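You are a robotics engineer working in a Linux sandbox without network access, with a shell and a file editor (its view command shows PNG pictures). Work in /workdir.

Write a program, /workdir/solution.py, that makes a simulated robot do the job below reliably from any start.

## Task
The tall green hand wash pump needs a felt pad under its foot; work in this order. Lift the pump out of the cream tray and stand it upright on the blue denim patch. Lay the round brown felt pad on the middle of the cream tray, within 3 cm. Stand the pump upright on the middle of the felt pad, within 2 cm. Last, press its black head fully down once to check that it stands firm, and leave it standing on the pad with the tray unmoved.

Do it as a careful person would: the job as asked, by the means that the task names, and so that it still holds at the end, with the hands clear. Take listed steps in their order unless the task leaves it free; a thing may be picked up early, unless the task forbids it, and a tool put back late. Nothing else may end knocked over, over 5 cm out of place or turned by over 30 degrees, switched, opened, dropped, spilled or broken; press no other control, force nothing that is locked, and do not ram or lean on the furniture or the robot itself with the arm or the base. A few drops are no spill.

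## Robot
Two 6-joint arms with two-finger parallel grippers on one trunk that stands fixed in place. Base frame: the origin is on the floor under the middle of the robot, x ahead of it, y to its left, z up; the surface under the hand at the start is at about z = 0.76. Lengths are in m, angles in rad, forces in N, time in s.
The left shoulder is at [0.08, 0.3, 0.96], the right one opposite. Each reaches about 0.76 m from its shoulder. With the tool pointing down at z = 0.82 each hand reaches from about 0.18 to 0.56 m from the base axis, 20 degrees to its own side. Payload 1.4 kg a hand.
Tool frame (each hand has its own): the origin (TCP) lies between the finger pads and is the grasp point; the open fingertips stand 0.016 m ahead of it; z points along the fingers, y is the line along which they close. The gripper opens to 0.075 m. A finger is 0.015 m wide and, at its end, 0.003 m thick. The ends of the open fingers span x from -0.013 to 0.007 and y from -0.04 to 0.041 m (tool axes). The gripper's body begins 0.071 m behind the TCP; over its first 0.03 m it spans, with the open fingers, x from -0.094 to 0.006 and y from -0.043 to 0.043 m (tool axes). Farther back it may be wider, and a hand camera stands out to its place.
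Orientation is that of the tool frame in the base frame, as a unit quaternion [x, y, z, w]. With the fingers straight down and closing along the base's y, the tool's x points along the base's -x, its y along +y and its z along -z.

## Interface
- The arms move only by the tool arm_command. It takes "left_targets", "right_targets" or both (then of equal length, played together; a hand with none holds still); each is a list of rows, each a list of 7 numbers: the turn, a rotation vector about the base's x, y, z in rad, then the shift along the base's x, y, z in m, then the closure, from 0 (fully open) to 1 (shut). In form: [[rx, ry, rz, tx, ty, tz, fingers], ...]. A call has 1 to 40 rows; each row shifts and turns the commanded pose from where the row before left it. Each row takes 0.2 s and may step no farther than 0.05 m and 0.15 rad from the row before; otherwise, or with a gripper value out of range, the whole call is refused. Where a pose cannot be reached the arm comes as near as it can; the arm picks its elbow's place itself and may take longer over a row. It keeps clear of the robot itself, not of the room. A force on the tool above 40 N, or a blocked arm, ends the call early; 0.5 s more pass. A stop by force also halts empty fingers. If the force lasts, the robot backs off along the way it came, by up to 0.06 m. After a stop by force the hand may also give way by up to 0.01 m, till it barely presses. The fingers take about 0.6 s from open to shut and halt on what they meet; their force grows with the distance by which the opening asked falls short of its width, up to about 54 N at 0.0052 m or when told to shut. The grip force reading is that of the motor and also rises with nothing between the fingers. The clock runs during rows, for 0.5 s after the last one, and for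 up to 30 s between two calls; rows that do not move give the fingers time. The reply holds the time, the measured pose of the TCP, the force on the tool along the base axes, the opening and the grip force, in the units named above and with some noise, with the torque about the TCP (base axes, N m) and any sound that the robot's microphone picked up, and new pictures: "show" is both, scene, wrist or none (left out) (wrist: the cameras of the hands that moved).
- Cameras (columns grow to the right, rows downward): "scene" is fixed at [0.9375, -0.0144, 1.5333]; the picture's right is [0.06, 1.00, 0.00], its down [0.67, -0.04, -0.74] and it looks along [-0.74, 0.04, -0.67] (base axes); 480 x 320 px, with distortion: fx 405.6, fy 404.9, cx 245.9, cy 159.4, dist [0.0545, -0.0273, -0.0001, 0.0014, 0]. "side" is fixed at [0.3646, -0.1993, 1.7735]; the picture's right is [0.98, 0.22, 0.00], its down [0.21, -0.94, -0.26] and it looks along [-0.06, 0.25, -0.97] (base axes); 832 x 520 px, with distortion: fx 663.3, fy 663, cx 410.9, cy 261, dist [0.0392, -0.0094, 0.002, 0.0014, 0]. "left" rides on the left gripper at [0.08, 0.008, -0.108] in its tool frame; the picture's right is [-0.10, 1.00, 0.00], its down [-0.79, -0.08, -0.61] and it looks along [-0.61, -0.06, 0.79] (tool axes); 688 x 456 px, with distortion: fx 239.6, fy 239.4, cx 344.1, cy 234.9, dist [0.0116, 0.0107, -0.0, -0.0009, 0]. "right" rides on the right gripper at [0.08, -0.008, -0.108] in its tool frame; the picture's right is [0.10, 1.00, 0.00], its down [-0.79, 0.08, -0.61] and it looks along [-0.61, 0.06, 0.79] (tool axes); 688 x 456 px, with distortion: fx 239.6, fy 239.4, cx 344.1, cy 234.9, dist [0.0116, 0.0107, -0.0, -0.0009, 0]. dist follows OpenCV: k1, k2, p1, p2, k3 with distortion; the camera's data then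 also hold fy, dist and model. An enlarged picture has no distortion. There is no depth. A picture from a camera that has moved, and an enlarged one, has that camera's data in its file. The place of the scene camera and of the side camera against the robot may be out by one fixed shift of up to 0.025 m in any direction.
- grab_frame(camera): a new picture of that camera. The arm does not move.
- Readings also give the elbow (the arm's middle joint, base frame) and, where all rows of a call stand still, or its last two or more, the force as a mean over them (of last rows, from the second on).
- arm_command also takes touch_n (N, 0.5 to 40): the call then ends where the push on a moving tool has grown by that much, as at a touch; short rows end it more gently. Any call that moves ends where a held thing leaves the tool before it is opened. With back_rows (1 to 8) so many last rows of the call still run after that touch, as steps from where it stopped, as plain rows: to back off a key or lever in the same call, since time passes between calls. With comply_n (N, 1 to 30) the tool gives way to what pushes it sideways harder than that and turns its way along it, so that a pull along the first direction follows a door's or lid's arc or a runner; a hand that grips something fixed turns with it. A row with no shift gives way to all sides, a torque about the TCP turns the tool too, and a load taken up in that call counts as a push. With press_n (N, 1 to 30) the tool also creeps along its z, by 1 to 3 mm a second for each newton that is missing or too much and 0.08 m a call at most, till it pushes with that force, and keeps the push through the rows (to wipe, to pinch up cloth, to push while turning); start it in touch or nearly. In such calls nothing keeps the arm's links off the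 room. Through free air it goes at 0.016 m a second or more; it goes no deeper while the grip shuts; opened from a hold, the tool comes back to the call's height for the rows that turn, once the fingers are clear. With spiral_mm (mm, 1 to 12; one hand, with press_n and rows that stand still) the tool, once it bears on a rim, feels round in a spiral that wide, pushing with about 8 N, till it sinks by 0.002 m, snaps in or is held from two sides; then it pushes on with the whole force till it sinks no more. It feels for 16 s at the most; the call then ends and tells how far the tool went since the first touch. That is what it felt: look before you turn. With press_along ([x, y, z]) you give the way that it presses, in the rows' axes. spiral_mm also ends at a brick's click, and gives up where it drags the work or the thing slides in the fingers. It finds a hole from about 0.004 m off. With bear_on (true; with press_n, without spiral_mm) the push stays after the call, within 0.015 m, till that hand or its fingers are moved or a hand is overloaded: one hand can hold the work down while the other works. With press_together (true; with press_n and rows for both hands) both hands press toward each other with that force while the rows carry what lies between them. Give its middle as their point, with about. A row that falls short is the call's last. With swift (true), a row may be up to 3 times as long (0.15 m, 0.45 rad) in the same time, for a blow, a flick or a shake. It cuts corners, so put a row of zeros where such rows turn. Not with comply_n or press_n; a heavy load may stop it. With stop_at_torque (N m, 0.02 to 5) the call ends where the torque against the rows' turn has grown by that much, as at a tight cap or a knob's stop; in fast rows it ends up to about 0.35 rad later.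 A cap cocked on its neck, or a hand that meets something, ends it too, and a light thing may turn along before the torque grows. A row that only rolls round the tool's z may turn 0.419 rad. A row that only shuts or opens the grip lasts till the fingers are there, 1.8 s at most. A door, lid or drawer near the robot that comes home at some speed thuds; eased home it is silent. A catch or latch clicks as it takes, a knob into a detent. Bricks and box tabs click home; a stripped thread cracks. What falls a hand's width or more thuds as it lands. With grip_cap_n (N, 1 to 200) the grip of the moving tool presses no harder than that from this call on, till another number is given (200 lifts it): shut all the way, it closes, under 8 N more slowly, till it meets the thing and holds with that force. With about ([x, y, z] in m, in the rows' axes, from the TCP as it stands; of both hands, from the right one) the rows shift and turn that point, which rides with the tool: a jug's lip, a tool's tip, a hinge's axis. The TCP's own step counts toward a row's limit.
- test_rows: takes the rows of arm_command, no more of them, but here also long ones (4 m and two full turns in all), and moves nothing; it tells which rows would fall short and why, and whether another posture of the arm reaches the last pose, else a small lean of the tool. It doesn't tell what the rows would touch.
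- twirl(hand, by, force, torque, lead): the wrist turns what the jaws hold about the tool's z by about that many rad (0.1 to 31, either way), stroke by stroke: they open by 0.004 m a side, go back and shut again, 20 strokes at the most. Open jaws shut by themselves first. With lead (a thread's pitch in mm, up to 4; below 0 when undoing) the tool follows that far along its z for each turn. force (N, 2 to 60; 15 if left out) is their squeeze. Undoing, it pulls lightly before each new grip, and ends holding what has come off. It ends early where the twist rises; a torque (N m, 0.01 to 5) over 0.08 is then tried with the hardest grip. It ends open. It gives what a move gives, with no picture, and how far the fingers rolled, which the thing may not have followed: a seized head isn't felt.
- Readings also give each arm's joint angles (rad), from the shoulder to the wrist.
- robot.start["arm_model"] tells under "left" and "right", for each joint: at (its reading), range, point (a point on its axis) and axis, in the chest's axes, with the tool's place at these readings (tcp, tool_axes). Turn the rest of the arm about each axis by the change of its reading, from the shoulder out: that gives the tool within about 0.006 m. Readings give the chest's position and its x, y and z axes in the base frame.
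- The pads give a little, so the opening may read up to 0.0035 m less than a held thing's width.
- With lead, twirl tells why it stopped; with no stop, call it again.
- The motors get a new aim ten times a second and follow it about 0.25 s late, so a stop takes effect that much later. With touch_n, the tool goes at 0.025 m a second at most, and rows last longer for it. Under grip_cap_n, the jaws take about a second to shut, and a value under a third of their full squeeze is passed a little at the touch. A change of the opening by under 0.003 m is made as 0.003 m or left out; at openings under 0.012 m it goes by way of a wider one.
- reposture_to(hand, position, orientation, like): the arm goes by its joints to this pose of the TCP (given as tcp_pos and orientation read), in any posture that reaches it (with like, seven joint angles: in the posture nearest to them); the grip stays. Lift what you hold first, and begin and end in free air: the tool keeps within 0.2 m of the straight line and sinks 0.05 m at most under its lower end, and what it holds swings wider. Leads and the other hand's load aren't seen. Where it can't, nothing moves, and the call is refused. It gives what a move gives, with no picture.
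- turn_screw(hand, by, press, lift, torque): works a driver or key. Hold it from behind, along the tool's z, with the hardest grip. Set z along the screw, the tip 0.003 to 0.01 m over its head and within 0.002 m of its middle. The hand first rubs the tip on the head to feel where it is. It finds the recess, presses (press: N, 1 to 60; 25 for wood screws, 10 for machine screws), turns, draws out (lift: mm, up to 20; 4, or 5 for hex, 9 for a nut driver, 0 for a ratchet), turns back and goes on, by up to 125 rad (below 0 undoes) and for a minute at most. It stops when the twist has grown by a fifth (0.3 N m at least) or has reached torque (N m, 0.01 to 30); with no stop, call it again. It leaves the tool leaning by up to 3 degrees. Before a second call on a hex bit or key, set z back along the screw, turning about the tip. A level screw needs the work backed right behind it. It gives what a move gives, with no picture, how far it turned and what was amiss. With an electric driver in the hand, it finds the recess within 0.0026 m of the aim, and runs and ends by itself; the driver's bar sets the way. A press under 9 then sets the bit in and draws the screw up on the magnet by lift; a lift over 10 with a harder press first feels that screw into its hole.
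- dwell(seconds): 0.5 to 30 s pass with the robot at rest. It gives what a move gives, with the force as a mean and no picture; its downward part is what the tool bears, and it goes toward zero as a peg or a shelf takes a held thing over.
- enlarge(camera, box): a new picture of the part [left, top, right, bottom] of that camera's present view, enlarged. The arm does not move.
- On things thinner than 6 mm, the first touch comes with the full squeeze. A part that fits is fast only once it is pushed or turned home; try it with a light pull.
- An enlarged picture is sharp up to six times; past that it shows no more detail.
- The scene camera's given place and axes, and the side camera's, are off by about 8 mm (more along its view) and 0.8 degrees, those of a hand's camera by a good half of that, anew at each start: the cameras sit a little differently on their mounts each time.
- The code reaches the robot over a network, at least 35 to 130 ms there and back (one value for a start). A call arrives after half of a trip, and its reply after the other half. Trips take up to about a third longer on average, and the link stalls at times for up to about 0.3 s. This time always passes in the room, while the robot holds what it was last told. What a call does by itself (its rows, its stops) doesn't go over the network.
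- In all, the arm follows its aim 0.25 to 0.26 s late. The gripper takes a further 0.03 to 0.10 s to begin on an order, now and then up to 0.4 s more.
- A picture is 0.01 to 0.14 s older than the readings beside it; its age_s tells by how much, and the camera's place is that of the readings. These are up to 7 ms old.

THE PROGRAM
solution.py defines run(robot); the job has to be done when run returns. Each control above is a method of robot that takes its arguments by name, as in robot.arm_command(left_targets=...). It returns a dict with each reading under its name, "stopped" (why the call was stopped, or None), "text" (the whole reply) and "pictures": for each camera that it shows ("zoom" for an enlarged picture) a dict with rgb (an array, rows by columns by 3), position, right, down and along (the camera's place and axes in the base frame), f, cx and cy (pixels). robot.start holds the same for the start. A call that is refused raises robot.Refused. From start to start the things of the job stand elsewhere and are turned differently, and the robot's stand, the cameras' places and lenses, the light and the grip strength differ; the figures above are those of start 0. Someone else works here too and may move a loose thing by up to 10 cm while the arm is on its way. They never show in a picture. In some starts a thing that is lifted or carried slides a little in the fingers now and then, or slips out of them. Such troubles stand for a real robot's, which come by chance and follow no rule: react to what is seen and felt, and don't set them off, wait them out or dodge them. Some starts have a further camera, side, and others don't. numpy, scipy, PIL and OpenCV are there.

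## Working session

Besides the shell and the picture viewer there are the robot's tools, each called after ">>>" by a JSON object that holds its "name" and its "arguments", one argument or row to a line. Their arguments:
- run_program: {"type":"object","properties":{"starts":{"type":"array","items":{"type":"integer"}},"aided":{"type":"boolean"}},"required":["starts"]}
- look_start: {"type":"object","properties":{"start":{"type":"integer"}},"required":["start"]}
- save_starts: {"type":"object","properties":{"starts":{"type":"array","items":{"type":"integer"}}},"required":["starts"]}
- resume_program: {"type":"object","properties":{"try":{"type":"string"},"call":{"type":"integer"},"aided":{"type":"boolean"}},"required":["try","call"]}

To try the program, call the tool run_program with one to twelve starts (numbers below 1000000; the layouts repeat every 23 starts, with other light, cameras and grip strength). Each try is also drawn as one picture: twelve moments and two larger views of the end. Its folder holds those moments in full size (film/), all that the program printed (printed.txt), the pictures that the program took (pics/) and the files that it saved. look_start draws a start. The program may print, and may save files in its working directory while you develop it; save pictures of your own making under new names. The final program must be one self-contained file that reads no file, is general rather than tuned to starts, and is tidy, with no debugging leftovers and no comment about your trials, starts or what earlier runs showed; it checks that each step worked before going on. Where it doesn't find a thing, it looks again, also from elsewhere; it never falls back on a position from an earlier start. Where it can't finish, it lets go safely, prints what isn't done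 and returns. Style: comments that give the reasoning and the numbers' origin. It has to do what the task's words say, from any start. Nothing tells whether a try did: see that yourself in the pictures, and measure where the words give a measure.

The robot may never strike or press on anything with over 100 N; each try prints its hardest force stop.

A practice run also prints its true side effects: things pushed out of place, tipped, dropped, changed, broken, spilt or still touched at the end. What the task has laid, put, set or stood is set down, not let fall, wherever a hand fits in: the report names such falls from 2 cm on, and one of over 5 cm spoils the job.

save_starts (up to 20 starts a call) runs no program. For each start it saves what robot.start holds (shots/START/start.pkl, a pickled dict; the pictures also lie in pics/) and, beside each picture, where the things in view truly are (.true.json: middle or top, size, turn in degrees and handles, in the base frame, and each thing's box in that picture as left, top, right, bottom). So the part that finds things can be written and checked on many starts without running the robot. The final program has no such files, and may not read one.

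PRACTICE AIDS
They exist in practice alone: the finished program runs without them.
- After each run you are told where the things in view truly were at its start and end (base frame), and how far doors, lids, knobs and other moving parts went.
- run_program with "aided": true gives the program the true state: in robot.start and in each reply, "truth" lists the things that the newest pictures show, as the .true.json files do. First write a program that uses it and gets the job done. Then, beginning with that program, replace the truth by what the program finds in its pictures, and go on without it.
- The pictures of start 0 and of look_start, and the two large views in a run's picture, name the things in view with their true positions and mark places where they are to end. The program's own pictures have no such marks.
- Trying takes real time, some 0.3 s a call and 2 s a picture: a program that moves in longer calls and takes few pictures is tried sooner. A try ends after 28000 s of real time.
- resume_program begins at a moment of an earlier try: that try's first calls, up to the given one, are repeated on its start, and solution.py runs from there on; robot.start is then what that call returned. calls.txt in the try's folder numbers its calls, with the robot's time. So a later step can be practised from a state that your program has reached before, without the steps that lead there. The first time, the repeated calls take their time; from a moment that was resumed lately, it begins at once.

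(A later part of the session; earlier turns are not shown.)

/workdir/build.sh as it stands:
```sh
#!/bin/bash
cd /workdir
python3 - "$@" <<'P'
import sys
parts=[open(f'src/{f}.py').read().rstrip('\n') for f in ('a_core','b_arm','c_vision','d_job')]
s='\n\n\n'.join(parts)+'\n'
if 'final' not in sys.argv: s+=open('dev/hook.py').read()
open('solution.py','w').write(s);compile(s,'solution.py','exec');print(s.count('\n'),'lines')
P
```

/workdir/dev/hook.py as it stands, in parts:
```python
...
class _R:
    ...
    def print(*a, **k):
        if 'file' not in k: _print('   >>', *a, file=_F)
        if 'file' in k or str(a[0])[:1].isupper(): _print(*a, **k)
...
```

```bash
cd /workdir && grep -n "Setback" runs/043_start127/trace.txt; sed -n 1,75p runs/043_start127/trace.txt | cut -c1-170; echo ....; grep -n -A14 "== drag" runs/043_start129/trace.txt | cut -c1-150 | head -60
```

```text
99:   >> Setback: something is in the left hand's way.
225:   >> Setback: test over.
     fit Fingers 0.95/76 [395.1 297.6 889.9] tilt [-0.1 -0.5] moved [-1.  -1.7  4.9]
     fit Fingers 0.96/77 [ 395.4 -301.1  883.6] tilt [ 0.4 -0.1] moved [-2.5 -3.6 -0.8]
== survey
1 l mv [-113.7 -131.6   85. ] at [282.8 167.6 970.2] err [ 0.4 -0.1  0.2] [-0.  0.  0.] F [ 2.9 -2.1  1.7] w 74.9
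2 PIC left foot [485.  50. 764.] tilt [0. 0.]/0 pad [525 229 762] tray [485  50] denim [ 482 -218] 
     locate Pump 1.00/76 [490.5  62.  764. ] tilt [-0.  0.] moved [10.5 12.  -0. ] dtcp [5.6 4.2 3.5] [ 1.7 -2.  -0.3]
     locate Tray 0.86/82 [495.1  58.8 759.9] tilt [-0. -0.] moved [15.1  8.8 -0.1] dtcp [7.6 2.7 2.4] [ 1.2 -2.4 -0.1]
     locate Pad NOT FOUND moved [0. 0. 0.] dtcp [7.6 2.7 2.4] [ 1.2 -2.4 -0.1]
== look_at_tray
== watch_tray
3 l mv [ 29.8 -14.5  -2.6] at [319.9 157.7 967.7] err [-0.3  1.9 -2.3] [0.2 0.3 0.2] F [-3.6  1.7 -2.1] w 74.9
== look_around
4 PIC left foot [485.  50. 764.] tilt [0. 0.]/0 pad [525 229 762] tray [485  50] denim [ 482 -218] 
     locate Pump 1.00/76 [495.6  60.8 764.1] tilt [0. 0.] moved [0.5 1.6 0. ] dtcp [ 0.2  0.1 -0.2] [0.1 0.  0.2]
     locate Tray 0.83/80 [495.8  58.  759.8] tilt [-0. -0.] moved [ 0.7 -0.8 -0.1] dtcp [ 0.1 -0.4 -0.1] [-0.1 -0.  -0.2]
   >> find_denim [ 495.9 -205.2  764. ]
5 r mv [  0.    0.  100.6] at [ 397.2 -297.7  979.6] err [-0.7 -0.2 -5.4] [-0.1  1.   0. ] F [-2.1  0.5 -2.1] w 74.9
6 r mv [-25.1 254.6  -9.6] at [372.6 -42.8 971.2] err [0.5 0.3 1.2] [ 0.  -0.2  0. ] F [2.3 1.1 1.1] w 74.9
== find
== look_around
7 PIC right foot [485.  50. 764.] tilt [0. 0.]/0 pad [525 229 762] tray [485  50] denim [ 482 -218] 
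     locate Pump 1.00/76 [484.7  56.9 764.2] tilt [0. 0.] moved [-11.   -1.6   0. ] dtcp [-1.9  2.3 -0.7] [ 0.9  0.8 -0.1]
     locate Tray 0.83/78 [482.3  55.7 759.7] tilt [-0. -0.] moved [-13.5  -2.2  -0.1] dtcp [-3.1  1.7 -0.2] [0.7 1.  0. ]
== pump_to_denim
== grasp_pump
== find
== look_around
8 PIC right foot [485.  50. 764.] tilt [0. 0.]/0 pad [525 229 762] tray [485  50] denim [ 482 -218] 
     locate Pump 1.00/76 [482.4  55.7 764.3] tilt [0.  0.1] moved [-0.1 -0.2  0. ] dtcp [ 0.1  0.1 -0.2] [ 0. -0. -0.]
9 r mv [ 28.7  25.8 -71.5] at [397.5 -15.5 902.3] err [-0.8 -0.3  3. ] [ 0.3 -0.3  0.1] F [-0.8  0.2  2.5] w 74.9
10 PIC right foot [485.  50. 764.] tilt [0. 0.]/0 pad [525 229 762] tray [485  50] denim [ 482 -218] 
     locate Pump 0.93/71 [485.7  54.8 764.3] tilt [0.  0.1] moved [ 3.2 -0.9 -0. ] dtcp [ 0.2 -0.   0.5] [ 0.3  0.2 -0.5]
11 r mv [ 45.7  35.1 -33.5] at [444.6  19.6 871.9] err [ 1.2 -0.   2.6] [0.4 0.  0.1] F [-3.4 -2.   1.5] w 74.9
12 PIC right foot [485.  50. 764.] tilt [0. 0.]/0 pad [525 229 762] tray [485  50] denim [ 482 -218] 
     locate Pump 0.91/69 [486.1  53.9 764.3] tilt [0.  0.1] moved [ 0.4 -0.9  0. ] dtcp [-0.4 -0.2 -0.3] [-0.1  0.2 -0. ]
13 r mv [41.8 34.5 -2.3] at [485.4  54.8 869.6] err [-0.7  0.9  0.3] [ 0.2 -0.3  0.2] F [-2.6 -3.2  0.5] w 74.9
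14 PIC right foot [485.  50. 764.] tilt [0. 0.]/0 pad [525 229 762] tray [485  50] denim [ 482 -218] 
     locate Pump 0.94/60 [483.5  53.8 764.3] tilt [-0.  0.] moved [-2.6 -0.1  0. ] dtcp [-1.3 -1.2 -0.6] [-0.3  0.3  0. ]
15 r mv [-0.6  0.2  0.3] at [484.3  53.4 869.4] err [ 0.8 -0.4  0.1] [-0.1 -0.2 -0.3] F [ 0.   1.2 -0.2] w 74.9
== take_hold
16 r grip 1.00 w 45.6 34.9 at [484.   53.6 869.4]
17 PIC right foot [486.  49. 764.] tilt [0. 0.]/0 pad [525 229 762] tray [485  50] denim [ 482 -218] 
   >> collar_shift -1.5000000000000082
== watch_tray
18 PIC left foot [486.  49. 764.] tilt [0. 0.]/0 pad [525 229 762] tray [485  50] denim [ 482 -218] 
     locate HeldPump 1.00/44 [496.7  57.2 764.3] tilt [0.2 0.3] moved [-0.3  1.1 -0.1] dtcp [ 0. -0.  0.] [-0. -0. -0.]
== carry
19 r mv [-0.3 -0.5 47.7] at [484.5  52.2 913.5] err [ 0.9 -1.  -3.6] [-0.4  0.1  0. ] F [ 3.4  2.7 -5. ] w 45.6
20 PIC right foot [485.  49. 806.] tilt [0. 0.]/0 pad [525 229 762] tray [485  50] denim [ 482 -218] 
   >> collar_shift -1.5000000000000082
== carry
21 r mv [  -2.  -261.5    3.6] at [ 484.1 -208.3  920.1] err [1.5 0.9 3. ] [ 0.4 -0.2  0.3] F [ 3.7  1.7 -3.7] w 45.6
22 PIC right foot [ 484.8 -209.2  816. ] tilt [-1. -1.]/1 pad [525 229 762] tray [485  50] denim [ 482 -218] 
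   >> collar_shift -1.5000000000000082
== find_patch
23 l mv [-59.3 -89.9   2.4] at [259.2  66.6 971.4] err [-1.6 -0.7  1.4] [-0.4  0.  -0.6] F [-1.5  2.8 -1.7] w 74.9
24 PIC left foot [ 484.8 -209.2  816. ] tilt [-1. -1.]/1 pad [525 229 762] tray [485  50] denim [ 482 -218] 
   >> find_denim [ 496.  -214.2  764. ]
== set_down
25 r mv [ -1.4 -10.  -33. ] at [ 481.2 -219.4  889.2] err [-1.4 -1.2  2.2] [-0.3 -0.2 -0.6] F [1.3 0.8 1.4] w 45.6
26 PIC right foot [ 481.8 -222.   786. ] tilt [-1.  0.]/1 pad [525 229 762] tray [485  50] denim [ 482 -218] 
   >> collar_shift -1.0000000000000078
27 r mv [  1.4   1.2 -14.2] at [ 482.7 -217.4  873.5] err [ 0.1  0.9 -1.6] [ 0.3 -0.   0.2] F [0.3 0.9 0.4] w 45.6
28 r mv [0.  0.  1.6] at [ 481.8 -217.5  873. ] err [-0.9 -0.1 -2. ] [-0.2  0.7 -0.1] F [ 0.8  0.7 -5.8] w 45.6
29 r mv [ 0.  0. -2.] at [ 483.3 -217.1  874.7] err [1.5 0.4 3.7] [ 0.1 -0.8  0.2] F [ 3.5  0.4 -1.4] w 45.6
30 r mv [0. 0. 0.] at [ 482.4 -217.5  873.9] err [-0.9 -0.4 -0.8] [-0.1  0.1 -0.1] F [-0.6  0.7 -0.9] w 45.6
31 r mv [0. 0. 0.] at [ 481.4 -217.5  871.6] err [-1.  -0.  -2.3] [0.1 0.4 0. ] F [ 0.3  0.  -0.6] w 45.6
32 r mv [ 0.4 -0.  -2. ] at [ 481.3 -218.2  869.2] err [-0.5 -0.7 -0.4] [0.1 0.1 0.1] F [-2.1 -0.5 -1. ] w 45.6
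33 r mv [ 0.  0. -2.] at [ 481.  -218.2  867.3] err [-0.3 -0.   0.1] [-0.   0.2 -0. ] F [-1.1  0.3  0.2] w 45.6
34 r mv [ 0.  0. -2.] at [ 481.4 -218.3  867. ] err [ 0.4 -0.1  1.6] [ 0.  -0.1 -0. ] F [-0.6  0.1  0.9] w 45.6
35 r mv [0. 0. 0.] at [ 482.  -218.1  866.7] err [ 0.6  0.2 -0.2] [ 0.1 -0.1 -0.1] F [-1.4  0.4  1.7] w 45.6
36 r mv [0. 0. 0.] at [ 481.9 -217.7  866.3] err [-0.1  0.4 -0.4] [-0.  -0.1  0.1] F [-0.7  0.   1.8] w 45.6
37 r mv [0. 0. 0.] at [ 481.6 -218.1  866. ] err [-0.3 -0.4 -0.3] [ 0.  -0.  -0.3] F [-2.5 -0.4  2.3] w 45.6
38 r mv [0. 0. 0.] at [ 481.4 -217.8  865.5] err [-0.2  0.3 -0.5] [-0.   0.1  0. ] F [-2.2 -0.3  4. ] w 45.6
== loosen
....
104:== drag
105-58 l mv [14.8 -2.1  0. ] at [488.8  53.  780.1] err [-6.8  0.9 -0. ] [ 0.4  1.5 -0. ] F [-9.2  4.9  6.5] w 0.0
106-59 l mv [0. 0. 0.] at [494.3  51.3 780.8] err [ 5.5 -1.7  0.8] [-0.5 -0.9  0.2] F [-5.3  2.2  2.5] w 0.0
107-60 l mv [0.  0.  2.2] at [496.5  51.7 781.2] err [ 2.2  0.4 -1.8] [-0.1 -0.4 -0.2] F [-1.5  0.2 -0.1] w 0.0
108-61 l mv [0.  0.  1.8] at [496.3  52.1 781.3] err [-0.1  0.4 -1.7] [ 0.  0. -0.] F [-1.8  0.4 -1.1] w 0.0
109-62 l mv [0.  0.  1.7] at [495.9  52.2 781.4] err [-0.4  0.1 -1.6] [0.  0.1 0. ] F [ 0.9 -0.4 -1.8] w 0.0
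110-63 l mv [0.  0.  1.6] at [494.8  52.5 781.9] err [-1.1  0.3 -1.2] [0.2 0.2 0. ] F [ 2.7 -1.7 -0.2] w 0.0
111-64 l mv [0.  0.  1.2] at [494.6  52.9 781.7] err [-0.2  0.4 -1.3] [ 0.   0.1 -0. ] F [-0.3  0.8 -1.7] w 0.0
112-65 l mv [0.  0.  1.3] at [494.6  53.3 782. ] err [-0.   0.4 -1.1] [ 0.   0.1 -0. ] F [ 0.5 -0.3 -3.4] w 0.0
113-66 l mv [0.  0.  1.1] at [494.4  52.7 783.1] err [-0.2 -0.6 -0. ] [-0.  0. -0.] F [ 1.8 -1.5 -2.2] w 0.0
114-67 l mv [0. 0. 1.] at [494.   53.1 783. ] err [-0.4  0.4 -1.1] [0. 0. 0.] F [ 2.1 -1.7 -2.1] w 0.0
115-68 l mv [ 0.  0. 50.] at [493.1  53.5 832.3] err [-0.9  0.4 -0.7] [0.5 0.  0. ] F [ 0.9 -0.6 -1.2] w 0.0
116-69 l grip 0.00 w 75.0 0.0 at [493.6  53.5 834.3]
117-== put_tray_back
118-== look_at_tray
--
135:== drag
136-82 l mv [-5.8  3.8  0. ] at [486.8  50.7 780.7] err [ 5.  -3.9  0.4] [-0.6 -0.9 -0.1] F [ 3.9 -2.5  3.7] w 0.0
137-83 l mv [0. 0. 0.] at [487.3  50.6 781.6] err [ 0.5 -0.1  0.9] [-0.2 -0.2 -0. ] F [ 4.5 -1.4  0.9] w 0.0
138-84 l mv [0.  0.  2.1] at [486.9  51.  781.8] err [-0.4  0.4 -1.9] [ 0.1 -0.   0.1] F [ 0.6  0.3 -1.2] w 0.0
139-85 l mv [0.  0.  1.9] at [485.5  51.8 781.7] err [-1.4  0.8 -2. ] [ 0.1  0.4 -0. ] F [-0.7  0.4 -1.6] w 0.0
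140-86 l mv [0. 0. 2.] at [483.1  52.7 781.8] err [-2.4  0.9 -1.9] [0.5 0.6 0.1] F [ 0.3  0.4 -0.9] w 0.0
141-87 l mv [0.  0.  1.9] at [482.3  53.9 781.8] err [-0.8  1.2 -1.9] [0.2 0.2 0. ] F [ 0.  -0.7 -1.8] w 0.0
142-88 l mv [0.  0.  1.9] at [480.6  54.6 782.5] err [-1.7  0.7 -1.3] [ 0.2  0.4 -0. ] F [ 0.3  0.1 -1.7] w 0.0
143-89 l mv [0.  0.  1.3] at [480.   55.1 783.1] err [-0.6  0.5 -0.7] [0.  0.1 0. ] F [ 0.1  0.1 -2.4] w 0.0
144-90 l mv [0. 0. 1.] at [480.4  54.8 785.4] err [ 0.4 -0.3  1.4] [-0.1 -0.1 -0. ] F [-0.2  0.6 -1.9] w 0.0
145-91 l mv [ 0.  0. 50.] at [479.7  54.6 834.1] err [-0.7 -0.1 -1.3] [ 0.1  0.1 -0.1] F [ 0.3  0.7 -2.2] w 0.0
146-92 l grip 0.00 w 74.7 0.0 at [480.4  54.9 835.4]
147-== look_at_tray
148-== watch_tray
149-93 l mv [-162.2   94.2  134.6] at [320.2 148.3 973.9] err [ 2.1 -0.8  3.9] [-0.1 -0.4 -0.3] F [ 2.5 -2.2  1.6] w 74.7
--
164:== drag
165-105 l mv [-5.4  3.6  0. ] at [485.9  50.6 780.5] err [ 5.3 -3.3  0.5] [-0.4 -0.9  0.1] F [ 4.6 -1.9  2.8] w 0.0
166-106 l mv [0. 0. 0.] at [486.3  50.1 781.1] err [ 0.4 -0.5  0.6] [-0.2 -0.3 -0.1] F [ 1.7 -0.1 -0.9] w 0.0
167-107 l mv [0.  0.  2.4] at [485.5  50.7 781.6] err [-0.8  0.6 -1.9] [ 0.1  0.2 -0. ] F [ 0.1  0.6 -0.8] w 0.0
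168-108 l mv [0.  0.  1.9] at [484.   52.4 781.6] err [-1.5  1.7 -1.9] [0.3 0.4 0.2] F [-0.1  1.  -2.2] w 0.0
169-109 l mv [0.  0.  1.9] at [482.4  53.2 781.7] err [-1.6  0.8 -1.8] [ 0.1  0.4 -0.1] F [ 0.  -0.1 -2.2] w 0.0
170-110 l mv [0.  0.  1.8] at [480.6  54.3 781.9] err [-1.8  1.1 -1.6] [0.3 0.4 0. ] F [ 0.3  0.2 -1.7] w 0.0
171-111 l mv [0.  0.  1.6] at [479.8  54.9 782.6] err [-0.8  0.6 -0.9] [0.1 0.2 0. ] F [ 0.6  0.6 -1.1] w 0.0
172-112 l mv [0. 0. 1.] at [479.5  54.6 782.7] err [-0.3 -0.3 -0.9] [ 0.   0.1 -0. ] F [ 0.2 -0.1 -2.4] w 0.0
173-113 l mv [0. 0. 1.] at [479.4  54.9 783.6] err [-0.1  0.3 -0.1] [ 0.  0. -0.] F [-0.4  0.3 -2.6] w 0.0
174-114 l mv [ 0.  0. 50.] at [479.9  54.7 833.7] err [ 0.5 -0.1  0.1] [ 0.1 -0.1  0. ] F [-0.5  0.4 -2.5] w 0.0
175-115 l grip 0.00 w 74.7 0.0 at [480.1  54.8 834.4]
176-== look_at_tray
177-== watch_tray
178-116 l mv [-162.3   94.6  135.6] at [317.8 147.3 974.3] err [-0.  -2.1  4.3] [-0.3  0.1 -0.4] F [ 3.5 -0.7  1.3] w 74.7
--
192:== drag
193-127 l mv [-4.6  3.5  0. ] at [484.1  51.6 780.7] err [ 4.3 -3.6  0.6] [-0.3 -0.6 -0. ] F [ 4.8 -2.6  3.5] w 0.0
194-128 l mv [0. 0. 0.] at [484.5  51.4 781.4] err [ 0.4 -0.2  0.8] [-0.4 -0.5  0. ] F [ 1.9 -2.6  0. ] w 0.0
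195-129 l mv [0.  0.  2.2] at [483.8  51.8 781.3] err [-0.7  0.4 -2.3] [ 0.2  0.3 -0.1] F [-1.5 -0.1 -2. ] w 0.0
196-130 l mv [0.  0.  2.3] at [482.1  52.8 781.7] err [-1.7  1.  -2. ] [0.2 0.4 0. ] F [-0.5  1.1 -1.7] w 0.0
197-131 l mv [0. 0. 2.] at [480.1  53.5 781.8] err [-2.   0.7 -1.9] [0.2 0.4 0. ] F [ 0.1  1.  -2.8] w 0.0
198-132 l mv [0.  0.  1.9] at [480.7  53.5 782.8] err [ 0.6 -0.  -0.9] [-0.  0. -0.] F [ 1.3 -1.  -2.6] w 0.0
199-133 l mv [0. 0. 1.] at [480.5  54.  784.4] err [-0.2  0.5  0.6] [-0.  0. -0.] F [-1.1  0.3 -3. ] w 0.0
200-134 l mv [ 0.  0. 50.] at [479.7  55.  833.9] err [-0.7  1.  -0.5] [ 0.   0.1 -0. ] F [ 1.  -0.7 -2.6] w 0.0
201-135 l grip 0.00 w 75.0 0.0 at [480.   54.9 834.1]
202-== look_at_tray
203-== watch_tray
```

```bash
cd /workdir && sed -n 76,135p runs/043_start127/trace.txt | cut -c1-170
```

```text
39 r grip 0.32 w 50.6 0.1 at [ 482.  -217.2  866. ]
40 r grip 0.32 w 50.6 0.0 at [ 482.  -217.2  866. ]
41 r grip 0.25 w 55.7 0.0 at [ 482.  -217.2  866. ]
42 r grip 0.00 w 74.6 0.1 at [ 482.  -217.2  866. ]
== withdraw
43 r mv [-54.  -10.6   5. ] at [ 423.8 -228.7  864.1] err [-4.2 -0.9 -6.9] [-0.4  1.6 -0.1] F [ 3.5 -0.1 -1.5] w 74.6
44 r mv [-49.8  -9.7  31.9] at [ 376.1 -237.7  898.4] err [2.1 0.7 2.3] [-0.2 -0.4  0.3] F [ 3.2  1.  -1.2] w 74.6
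== find
== look_around
45 PIC right foot [ 481.2 -219.8  764. ] tilt [1. 1.]/1 pad [525 229 762] tray [485  50] denim [ 482 -218] 
     locate Pump 0.95/72 [ 482.  -213.9  764. ] tilt [-0.  0.] moved [ 1.8  2.8 -0. ] dtcp [2.3 1.8 3.3] [ 0.7 -0.4 -0. ]
== look_at_tray
== watch_tray
46 l mv [61.7 88.5 -1.4] at [326.2 152.4 972.7] err [ 5.2 -2.7  2.7] [-0.1 -0.7  0.5] F [-0.3 -1.4  0.6] w 74.9
== look_around
47 PIC left foot [ 481.2 -219.8  764. ] tilt [1. 1.]/1 pad [525 229 762] tray [485  50] denim [ 482 -218] 
     locate Tray 0.83/86 [496.8  59.  759.7] tilt [-0.  -0.1] moved [ 1.   1.  -0.1] dtcp [-0.2  0.1  0.3] [-0.  -0.   0.2]
== tray_leans
48 l grip 1.00 w 0.0 0.0 at [324.6 153.7 971.4]
49 l mv [ 168.6  -92.7 -141.9] at [492.   61.8 831. ] err [-1.2  0.9  1.6] [-0.2 -0.1 -0.5] F [-5.2  1.2  0.5] w 0.0
50 l mv [  1.2  -0.9 -35.6] at [498.7  58.  809.7] err [ 5.5 -3.  14.3] [-0.7 -1.3  0.2] F [-1.4  0.9  5.7] w 0.0
51 l mv [ -5.5   3.  -14.3] at [502.9  56.2 808.6] err [ 9.6 -4.8 13.1] [-1.3 -2.4 -0. ] F [-7.   3.1  9.3] w 0.0
52 l mv [-10.8   5.7  22.5] at [478.7  68.9 803.3] err [-13.3   7.1 -27.7] [ 2.   3.5 -0. ] F [ 4.7 -2.9 -1.5] w 0.0
   >> Setback: something is in the left hand's way.
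== free_hands
== free_left
53 l mv [ 0.  0. 60.] at [474.   71.7 858.4] err [-4.7  2.8 -5. ] [ 0.5  1.  -0.1] F [-0.8 -0.4 -2. ] w 0.0
54 l grip 0.00 w 74.9 0.1 at [474.1  71.4 858.9]
== free_right
== look_at_tray
== watch_tray
55 l mv [-152.4   84.3  111.1] at [325.1 154.9 973.6] err [ 3.5 -0.7  3.6] [-0.1 -0.4  0.1] F [2.5 0.7 0.8] w 74.9
== look_around
56 PIC left foot [ 481.2 -219.8  764. ] tilt [1. 1.]/1 pad [525 229 762] tray [433  71] denim [ 482 -218] 
     locate Tray 0.88/91 [444.5  77.3 759.6] tilt [ 0. -0.] moved [-52.3  18.3  -0.1] dtcp [-0.   0.1  0.3] [ 0. -0. -0.]
57 l mv [-53.7  22.6  -3.9] at [268.8 177.4 970.4] err [-2.7 -0.1  0.4] [-0.  -0.2  0.1] F [1.9 0.5 0.5] w 74.9
== look_around
58 PIC left foot [ 481.2 -219.8  764. ] tilt [1. 1.]/1 pad [525 229 762] tray [433  71] denim [ 482 -218] 
     locate Tray 0.82/85 [444.5  78.  759.6] tilt [ 0. -0.] moved [0.  0.7 0. ] dtcp [-0.1  0.  -0.1] [-0.  0. -0.]
== tray_leans
59 l grip 1.00 w 0.0 0.0 at [268.2 177.1 970. ]
60 l mv [ 172.8  -97.1 -140.6] at [440.7  79.8 830. ] err [-0.3 -0.2  0.6] [-0.3  0.1 -0.3] F [-3.9  2.4  0.2] w 0.0
61 l mv [  0.3   0.2 -34.6] at [442.   79.3 796.4] err [ 1.  -0.8  1. ] [ 0.  -0.3  0.1] F [0.7 0.4 1.3] w 0.0
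62 l mv [ -1.    0.8 -11. ] at [440.6  80.5 784.9] err [-0.4  0.5 -0.5] [-0.1 -0.1  0.1] F [-0.5  0.1  1.9] w 0.0
63 l mv [ 0.  0. -2.] at [440.5  80.9 781.9] err [-0.1  0.3 -1. ] [ 0.   0.1 -0. ] F [-1.5  0.2  1.6] w 0.0
64 l mv [ 0.  0. -2.] at [440.6  80.7 781.2] err [ 0.1 -0.2  1.3] [ 0. -0.  0.] F [-0.5 -1.1  3.5] w 0.0
65 l mv [0. 0. 0.] at [440.6  80.7 781. ] err [ 0.   0.  -0.1] [-0.3  0.2 -0.1] F [0.3 0.3 4. ] w 0.0
66 l mv [0. 0. 0.] at [440.5  80.8 780.8] err [-0.1  0.1 -0.2] [ 0.1 -0.   0. ] F [-1.1  0.6  5.3] w 0.0
67 l mv [0. 0. 0.] at [440.4  80.9 780.7] err [-0.1  0.1 -0.1] [-0.1  0.2  0.1] F [-2.7  1.5  5.2] w 0.0
== drag
68 l mv [ -0.  -16.4   0. ] at [439.3  72.1 781.1] err [-1.1  7.6  0.4] [2.1 0.2 0.4] F [-1.7  3.   4.5] w 0.0
69 l mv [0. 0. 0.] at [442.4  68.1 781.6] err [ 3.1 -4.   0.6] [-0.8 -0.4 -0.1] F [-1.5  2.1  1.5] w 0.0
70 l mv [0.  0.  2.4] at [442.5  67.1 782.5] err [ 0.1 -1.  -1.6] [-0.2  0.  -0.2] F [-0.8  1.2 -0.7] w 0.0
71 l mv [0.  0.  1.6] at [442.6  67.  783. ] err [ 0.1 -0.1 -1.1] [0.  0.1 0. ] F [-1.7  1.7 -1.1] w 0.0
72 l mv [0.  0.  1.1] at [442.3  67.2 783. ] err [-0.3  0.2 -1.1] [0.1 0.1 0. ] F [ 1.  -0.1 -0.8] w 0.0
73 l mv [0.  0.  1.1] at [441.   67.2 782.9] err [-1.3 -0.  -1.2] [ 0.   0.1 -0. ] F [-0.2  0.7 -2.3] w 0.0
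74 l mv [0.  0.  1.2] at [441.1  67.3 783.2] err [ 0.1  0.1 -0.9] [ 0.   0.1 -0. ] F [-0.7  0.6 -1.9] w 0.0
75 l mv [0. 0. 1.] at [441.   66.7 783.8] err [-0.1 -0.6 -0.4] [-0.  -0.1 -0.1] F [ 2.1 -0.5 -2.1] w 0.0
76 l mv [0. 0. 1.] at [440.7  66.6 784.5] err [-0.3 -0.1 -0.3] [ 0.   0.1 -0. ] F [ 2.3 -0.4 -2.6] w 0.0
77 l mv [ 0.  0. 50.] at [440.7  65.4 836.7] err [ 0.  -1.2  2.2] [-0.7 -0.3 -0.1] F [ 2.1 -1.5 -2.1] w 0.0
```

```bash
cd /workdir && sed -n 60,135p runs/041_start3006/calls.txt | grep -n grab | tr '\n' ';'; cat > solution.py <<'E'
def run(robot):
    r = robot.grab_frame(camera="left")
    for t in r.get("truth") or []:
        if t["name"] in ("felt pad", "guest tray"): print(t["name"], t["centre"])
    print({k: r.get(k, robot.start.get(k)) for k in ("left_tcp_pos", "left_contact_force", "left_width")})
E
```

```text
6:65 85.8 s grab_frame;8:67 87.5 s grab_frame;10:69 90.7 s grab_frame;13:72 100.4 s grab_frame;15:74 102.0 s grab_frame;32:91 123.0 s grab_frame;34:93 124.6 s grab_frame;36:95 127.3 s grab_frame;38:97 130.2 s grab_frame;40:99 134.5 s grab_frame;42:101 137.4 s grab_frame;45:104 143.9 s grab_frame;48:107 146.6 s grab_frame;59:118 162.9 s grab_frame;
```

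>>> {"name": "resume_program", "arguments": {
  "try": "041_start3006",
  "call": 91,
  "aided": true
}}

```text
start 3006: the program ran to its end; ended at 123 s after 1 calls; force stops 0; side effects: none; picture: runs/044_start3006/film.png
truly, at the start (base frame, m): hand wash pump middle [0.435, 0.05, 0.84], turned 90.0 degrees; denim patch middle [0.432, -0.218, 0.763], its own corners [[0.519, -0.27, 0.763], [0.505, -0.153, 0.765], [0.348, -0.168, 0.763], [0.362, -0.285, 0.763]], 100% lying open; felt pad middle [0.41, 0.233, 0.762], turned 6.0 degrees; guest tray middle [0.435, 0.05, 0.777], turned 90.0 degrees; hand wash pump head middle [0.442, 0.05, 0.939], slid to -0.0 (shut 0.0, open 0.013); red wool cake middle [0.406, 0.4, 0.79], turned -90.0 degrees; sewing machine foot lifter middle [0.626, -0.353, 0.943], turned to 40.0 degrees (shut 0.0, open 40.0); sewing machine presser foot middle [0.628, -0.398, 0.852], slid to 0.016 (shut 0.0, open 0.016); wool winder crank middle [0.479, 0.56, 0.829], turned to 0.0 degrees (shut 0.0, open 180.0); wool winder spindle middle [0.536, 0.56, 0.873], turned to 0.0 degrees (shut 0.0, open 90.0); white bobbin middle [0.686, -0.22, 0.766], turned 90.0 degrees; blue thread spool middle [0.666, -0.14, 0.781], turned 90.0 degrees; sewing machine middle [0.626, -0.53, 0.899], turned -90.0 degrees; brass thimble middle [0.626, -0.06, 0.771], turned 90.0 degrees; button press ram middle [0.701, 0.129, 0.937], slid to 0.0 (shut 0.0, open 0.076); bare steel bobbin middle [0.736, -0.26, 0.766], turned 90.0 degrees
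truly, at the end (base frame, m): hand wash pump middle [0.429, -0.22, 0.84], turned 59.0 degrees; denim patch middle [0.432, -0.218, 0.763], its own corners [[0.519, -0.27, 0.763], [0.505, -0.153, 0.765], [0.348, -0.168, 0.763], [0.362, -0.285, 0.763]], 100% lying open; felt pad middle [0.395, 0.092, 0.766], turned 3.0 degrees; guest tray middle [0.436, 0.041, 0.777], turned 90.0 degrees; hand wash pump head middle [0.435, -0.223, 0.939], slid to -0.0 (shut 0.0, open 0.013); red wool cake middle [0.406, 0.4, 0.79], turned -90.0 degrees; sewing machine sew key middle [0.586, -0.398, 0.925], slid to -0.0 (shut 0.0, open 0.002); sewing machine foot lifter middle [0.626, -0.353, 0.943], turned to 40.0 degrees (shut 0.0, open 40.0); sewing machine needle bar middle [0.614, -0.398, 0.88], slid to 0.0003 (shut 0.0, open 0.015); sewing machine presser foot middle [0.628, -0.398, 0.852], slid to 0.016 (shut 0.0, open 0.016); button press lever middle [0.629, 0.098, 1.082], turned to 0.0 degrees (shut 0.0, open 66.0); brass thimble middle [0.626, -0.06, 0.771], turned 90.0 degrees; blue thread spool middle [0.666, -0.14, 0.781], turned 90.0 degrees; white bobbin middle [0.686, -0.22, 0.766], turned 90.0 degrees; button press ram middle [0.701, 0.129, 0.937], slid to 0.0 (shut 0.0, open 0.076); wool winder crank middle [0.479, 0.56, 0.829], turned to 0.0 degrees (shut 0.0, open 180.0)
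truly, parts that move: hand wash pump head slides from 0 (shut) to 13 (open) mm: -0 at the start, -0 to -0 on the way, -0 at the end; sewing machine foot lifter turns from 0 (shut) to 40 (open) degrees: 40 at the start, 40 to 40 on the way, 40 at the end; sewing machine presser foot slides from 0 (shut) to 16 (open) mm: 16 at the start, 16 to 16 on the way, 16 at the end; wool winder crank turns from 0 (shut) to 180 (open) degrees: 0 at the start, 0 to 0 on the way, 0 at the end; wool winder spindle turns from 0 (shut) to 90 (open) degrees: 0 at the start, 0 to 0 on the way, 0 at the end; button press ram slides from 0 (shut) to 76 (open) mm: 0 at the start, 0 to 0 on the way, 0 at the end; button press lever turns from 0 (shut) to 66 (open) degrees: 0 at the start, 0 to 0 on the way, 0 at the end; sewing machine switch turns from -7 (shut) to 7 (open) degrees: -7 at the start, -7 to -7 on the way, -7 at the end
felt pad [0.395, 0.092, 0.766]
guest tray [0.436, 0.041, 0.777]
{'left_tcp_pos': [0.3065, 0.1969, 0.9686], 'left_contact_force': [1.5, -0.6, 1.4], 'left_width': 0.0751}
```

>>> {"name": "resume_program", "arguments": {
  "try": "041_start3006",
  "call": 81,
  "aided": true
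}}

```text
start 3006: the program ran to its end; ended at 111 s after 1 calls; force stops 0; side effects: guest tray is still touched; picture: runs/045_start3006/film.png
truly, at the start (base frame, m): hand wash pump middle [0.435, 0.05, 0.84], turned 90.0 degrees; denim patch middle [0.432, -0.218, 0.763], its own corners [[0.519, -0.27, 0.763], [0.505, -0.153, 0.765], [0.348, -0.168, 0.763], [0.362, -0.285, 0.763]], 100% lying open; felt pad middle [0.41, 0.233, 0.762], turned 6.0 degrees; guest tray middle [0.435, 0.05, 0.777], turned 90.0 degrees; hand wash pump head middle [0.442, 0.05, 0.939], slid to -0.0 (shut 0.0, open 0.013); red wool cake middle [0.406, 0.4, 0.79], turned -90.0 degrees; sewing machine foot lifter middle [0.626, -0.353, 0.943], turned to 40.0 degrees (shut 0.0, open 40.0); sewing machine presser foot middle [0.628, -0.398, 0.852], slid to 0.016 (shut 0.0, open 0.016); wool winder crank middle [0.479, 0.56, 0.829], turned to 0.0 degrees (shut 0.0, open 180.0); wool winder spindle middle [0.536, 0.56, 0.873], turned to 0.0 degrees (shut 0.0, open 90.0); white bobbin middle [0.686, -0.22, 0.766], turned 90.0 degrees; blue thread spool middle [0.666, -0.14, 0.781], turned 90.0 degrees; sewing machine middle [0.626, -0.53, 0.899], turned -90.0 degrees; brass thimble middle [0.626, -0.06, 0.771], turned 90.0 degrees; button press ram middle [0.701, 0.129, 0.937], slid to 0.0 (shut 0.0, open 0.076); bare steel bobbin middle [0.736, -0.26, 0.766], turned 90.0 degrees
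truly, at the end (base frame, m): hand wash pump middle [0.429, -0.22, 0.84], turned 59.0 degrees; denim patch middle [0.432, -0.218, 0.763], its own corners [[0.519, -0.27, 0.763], [0.505, -0.153, 0.765], [0.348, -0.168, 0.763], [0.362, -0.285, 0.763]], 100% lying open; felt pad middle [0.395, 0.092, 0.766], turned 3.0 degrees; guest tray middle [0.436, 0.041, 0.777], turned 90.0 degrees; hand wash pump head middle [0.435, -0.223, 0.939], slid to -0.0 (shut 0.0, open 0.013); red wool cake middle [0.406, 0.4, 0.79], turned -90.0 degrees; brass thimble middle [0.626, -0.06, 0.771], turned 90.0 degrees; sewing machine sew key middle [0.586, -0.398, 0.925], slid to -0.0 (shut 0.0, open 0.002); button press ram middle [0.701, 0.129, 0.937], slid to 0.0 (shut 0.0, open 0.076); sewing machine foot lifter middle [0.626, -0.353, 0.943], turned to 40.0 degrees (shut 0.0, open 40.0); sewing machine needle bar middle [0.614, -0.398, 0.88], slid to 0.0003 (shut 0.0, open 0.015); sewing machine presser foot middle [0.628, -0.398, 0.852], slid to 0.016 (shut 0.0, open 0.016); button press lever middle [0.629, 0.098, 1.082], turned to 0.0 degrees (shut 0.0, open 66.0); blue thread spool middle [0.666, -0.14, 0.781], turned 90.0 degrees; white bobbin middle [0.686, -0.22, 0.766], turned 90.0 degrees; sewing table unit elastic drawer middle [0.593, 0.4, 0.543], slid to 0.0 (shut 0.0, open 0.336)
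truly, parts that move: hand wash pump head slides from 0 (shut) to 13 (open) mm: -0 at the start, -0 to -0 on the way, -0 at the end; sewing machine foot lifter turns from 0 (shut) to 40 (open) degrees: 40 at the start, 40 to 40 on the way, 40 at the end; sewing machine presser foot slides from 0 (shut) to 16 (open) mm: 16 at the start, 16 to 16 on the way, 16 at the end; wool winder crank turns from 0 (shut) to 180 (open) degrees: 0 at the start, 0 to 0 on the way, 0 at the end; wool winder spindle turns from 0 (shut) to 90 (open) degrees: 0 at the start, 0 to 0 on the way, 0 at the end; button press ram slides from 0 (shut) to 76 (open) mm: 0 at the start, 0 to 0 on the way, 0 at the end; button press lever turns from 0 (shut) to 66 (open) degrees: 0 at the start, 0 to 0 on the way, 0 at the end; sewing machine switch turns from -7 (shut) to 7 (open) degrees: -7 at the start, -7 to -7 on the way, -7 at the end
felt pad [0.395, 0.092, 0.766]
guest tray [0.436, 0.041, 0.777]
{'left_tcp_pos': [0.4151, 0.1315, 0.784], 'left_contact_force': [-2.1, 3.7, 2.8], 'left_width': 0.0}
```

```bash
cd /workdir && rm -rf src && cp -r src_v8 src && ./build.sh final && cmp solution.py runs/041_start3006/solution.py && echo same-as-tested; cat > /tmp/hid.py <<'E'
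# every low look at the pad in reach_pad: was it found, and what share of its expected top is in view and how bright
import pickle,glob,runpy,copy,numpy as np,cv2,sys,types
S=runpy.run_path('/workdir/solution.py'); globals().update(S)
E
cat dev/rep.py | head -50; grep -l "== reach_pad" runs/03[5-9]*/trace.txt runs/04[02]*/trace.txt | wc -l; for f in runs/03[5-9]*/trace.txt runs/04[02]*/trace.txt; do awk -v f=$f '/^== reach_pad/{r=1} /^== (carry_pad|drag|free_hands|find_pad)/{r=0} r&&/PIC/{p=$0} r&&/Pad NOT FOUND/{print f, substr(p,1,4), substr(p,index(p,"pad"),34)}' $f; done
```

```text
1322 lines
same-as-tested
"""offline replay helpers for runs with the hook's log.pkl"""
import pickle,sys,glob,os
for f in ('a_core','b_arm','c_vision'): exec(compile(open(f'/workdir/src/{f}.py').read(),f,'exec'),globals())
np.set_printoptions(precision=1,suppress=True,linewidth=200)
def load(d): return pickle.load(open(d+'/log.pkl','rb'))
def mkview(D,rec):
    a=Arm.__new__(Arm);vars(a).update(copy.deepcopy(rec['arm']));a.chain=Chain(D['start'],a.side)
    pic=dict(rec['pic']);pic['rgb']=cv2.imdecode(pic['rgb'],1);return View(a,pic)
def rec(D,n): return [r for r in D['views'] if r['n']==n][-1]
def draw(view, things, sc=2):
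    im = np.clip(view.rgb - 12, 0, 255).astype(np.uint8)[..., ::-1].copy()
    im = cv2.resize(im, None, fx=sc, fy=sc, interpolation=cv2.INTER_CUBIC)
    T = lambda a: tuple(np.clip((a + .5) * sc - .5, -99, 9999).round().astype(int).tolist())
    for t in things:
        _, px, n, cues = t.outline(view); o, w = view.edges(px, n, cues, 2); sh = t.visible(view, px)
        for a, oo, ww, s in zip(px, o, w, sh):
            if s: cv2.circle(im, T(a), 1, (255, 0, 0) if ww > 0 and abs(oo) < 1.2 else (0, 0, 255), -1)
    return im
def montage(ims,cols,name='/workdir/dev/m.png'):
    H=max(i.shape[0] for i in ims);W=max(i.shape[1] for i in ims);rows=(len(ims)+cols-1)//cols
    M=np.zeros((rows*H,cols*W,3),np.uint8)
    for k,i in enumerate(ims): M[k//cols*H:k//cols*H+i.shape[0],k%cols*W:k%cols*W+i.shape[1]]=i
    cv2.imwrite(name,M)
48
runs/039_start110/trace.txt 50 P pad [556 254 762] tray [485 100] d
runs/039_start110/trace.txt 59 P pad [556 254 762] tray [485 100] d
runs/039_start110/trace.txt 69 P pad [556 254 762] tray [485 100] d
runs/039_start110/trace.txt 78 P pad [556 254 762] tray [485 100] d
runs/040_start110/trace.txt 75 P pad [556 254 762] tray [485 100] d
runs/040_start119/trace.txt 129  pad [451 139 766] tray [485  49] d
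runs/042_start123/trace.txt 104  pad [436 126 766] tray [485 100] d
runs/042_start124/trace.txt 78 P pad [476 144 766] tray [485  50] d
runs/042_start125/trace.txt 106  pad [501 186 766] tray [537  99] d
```

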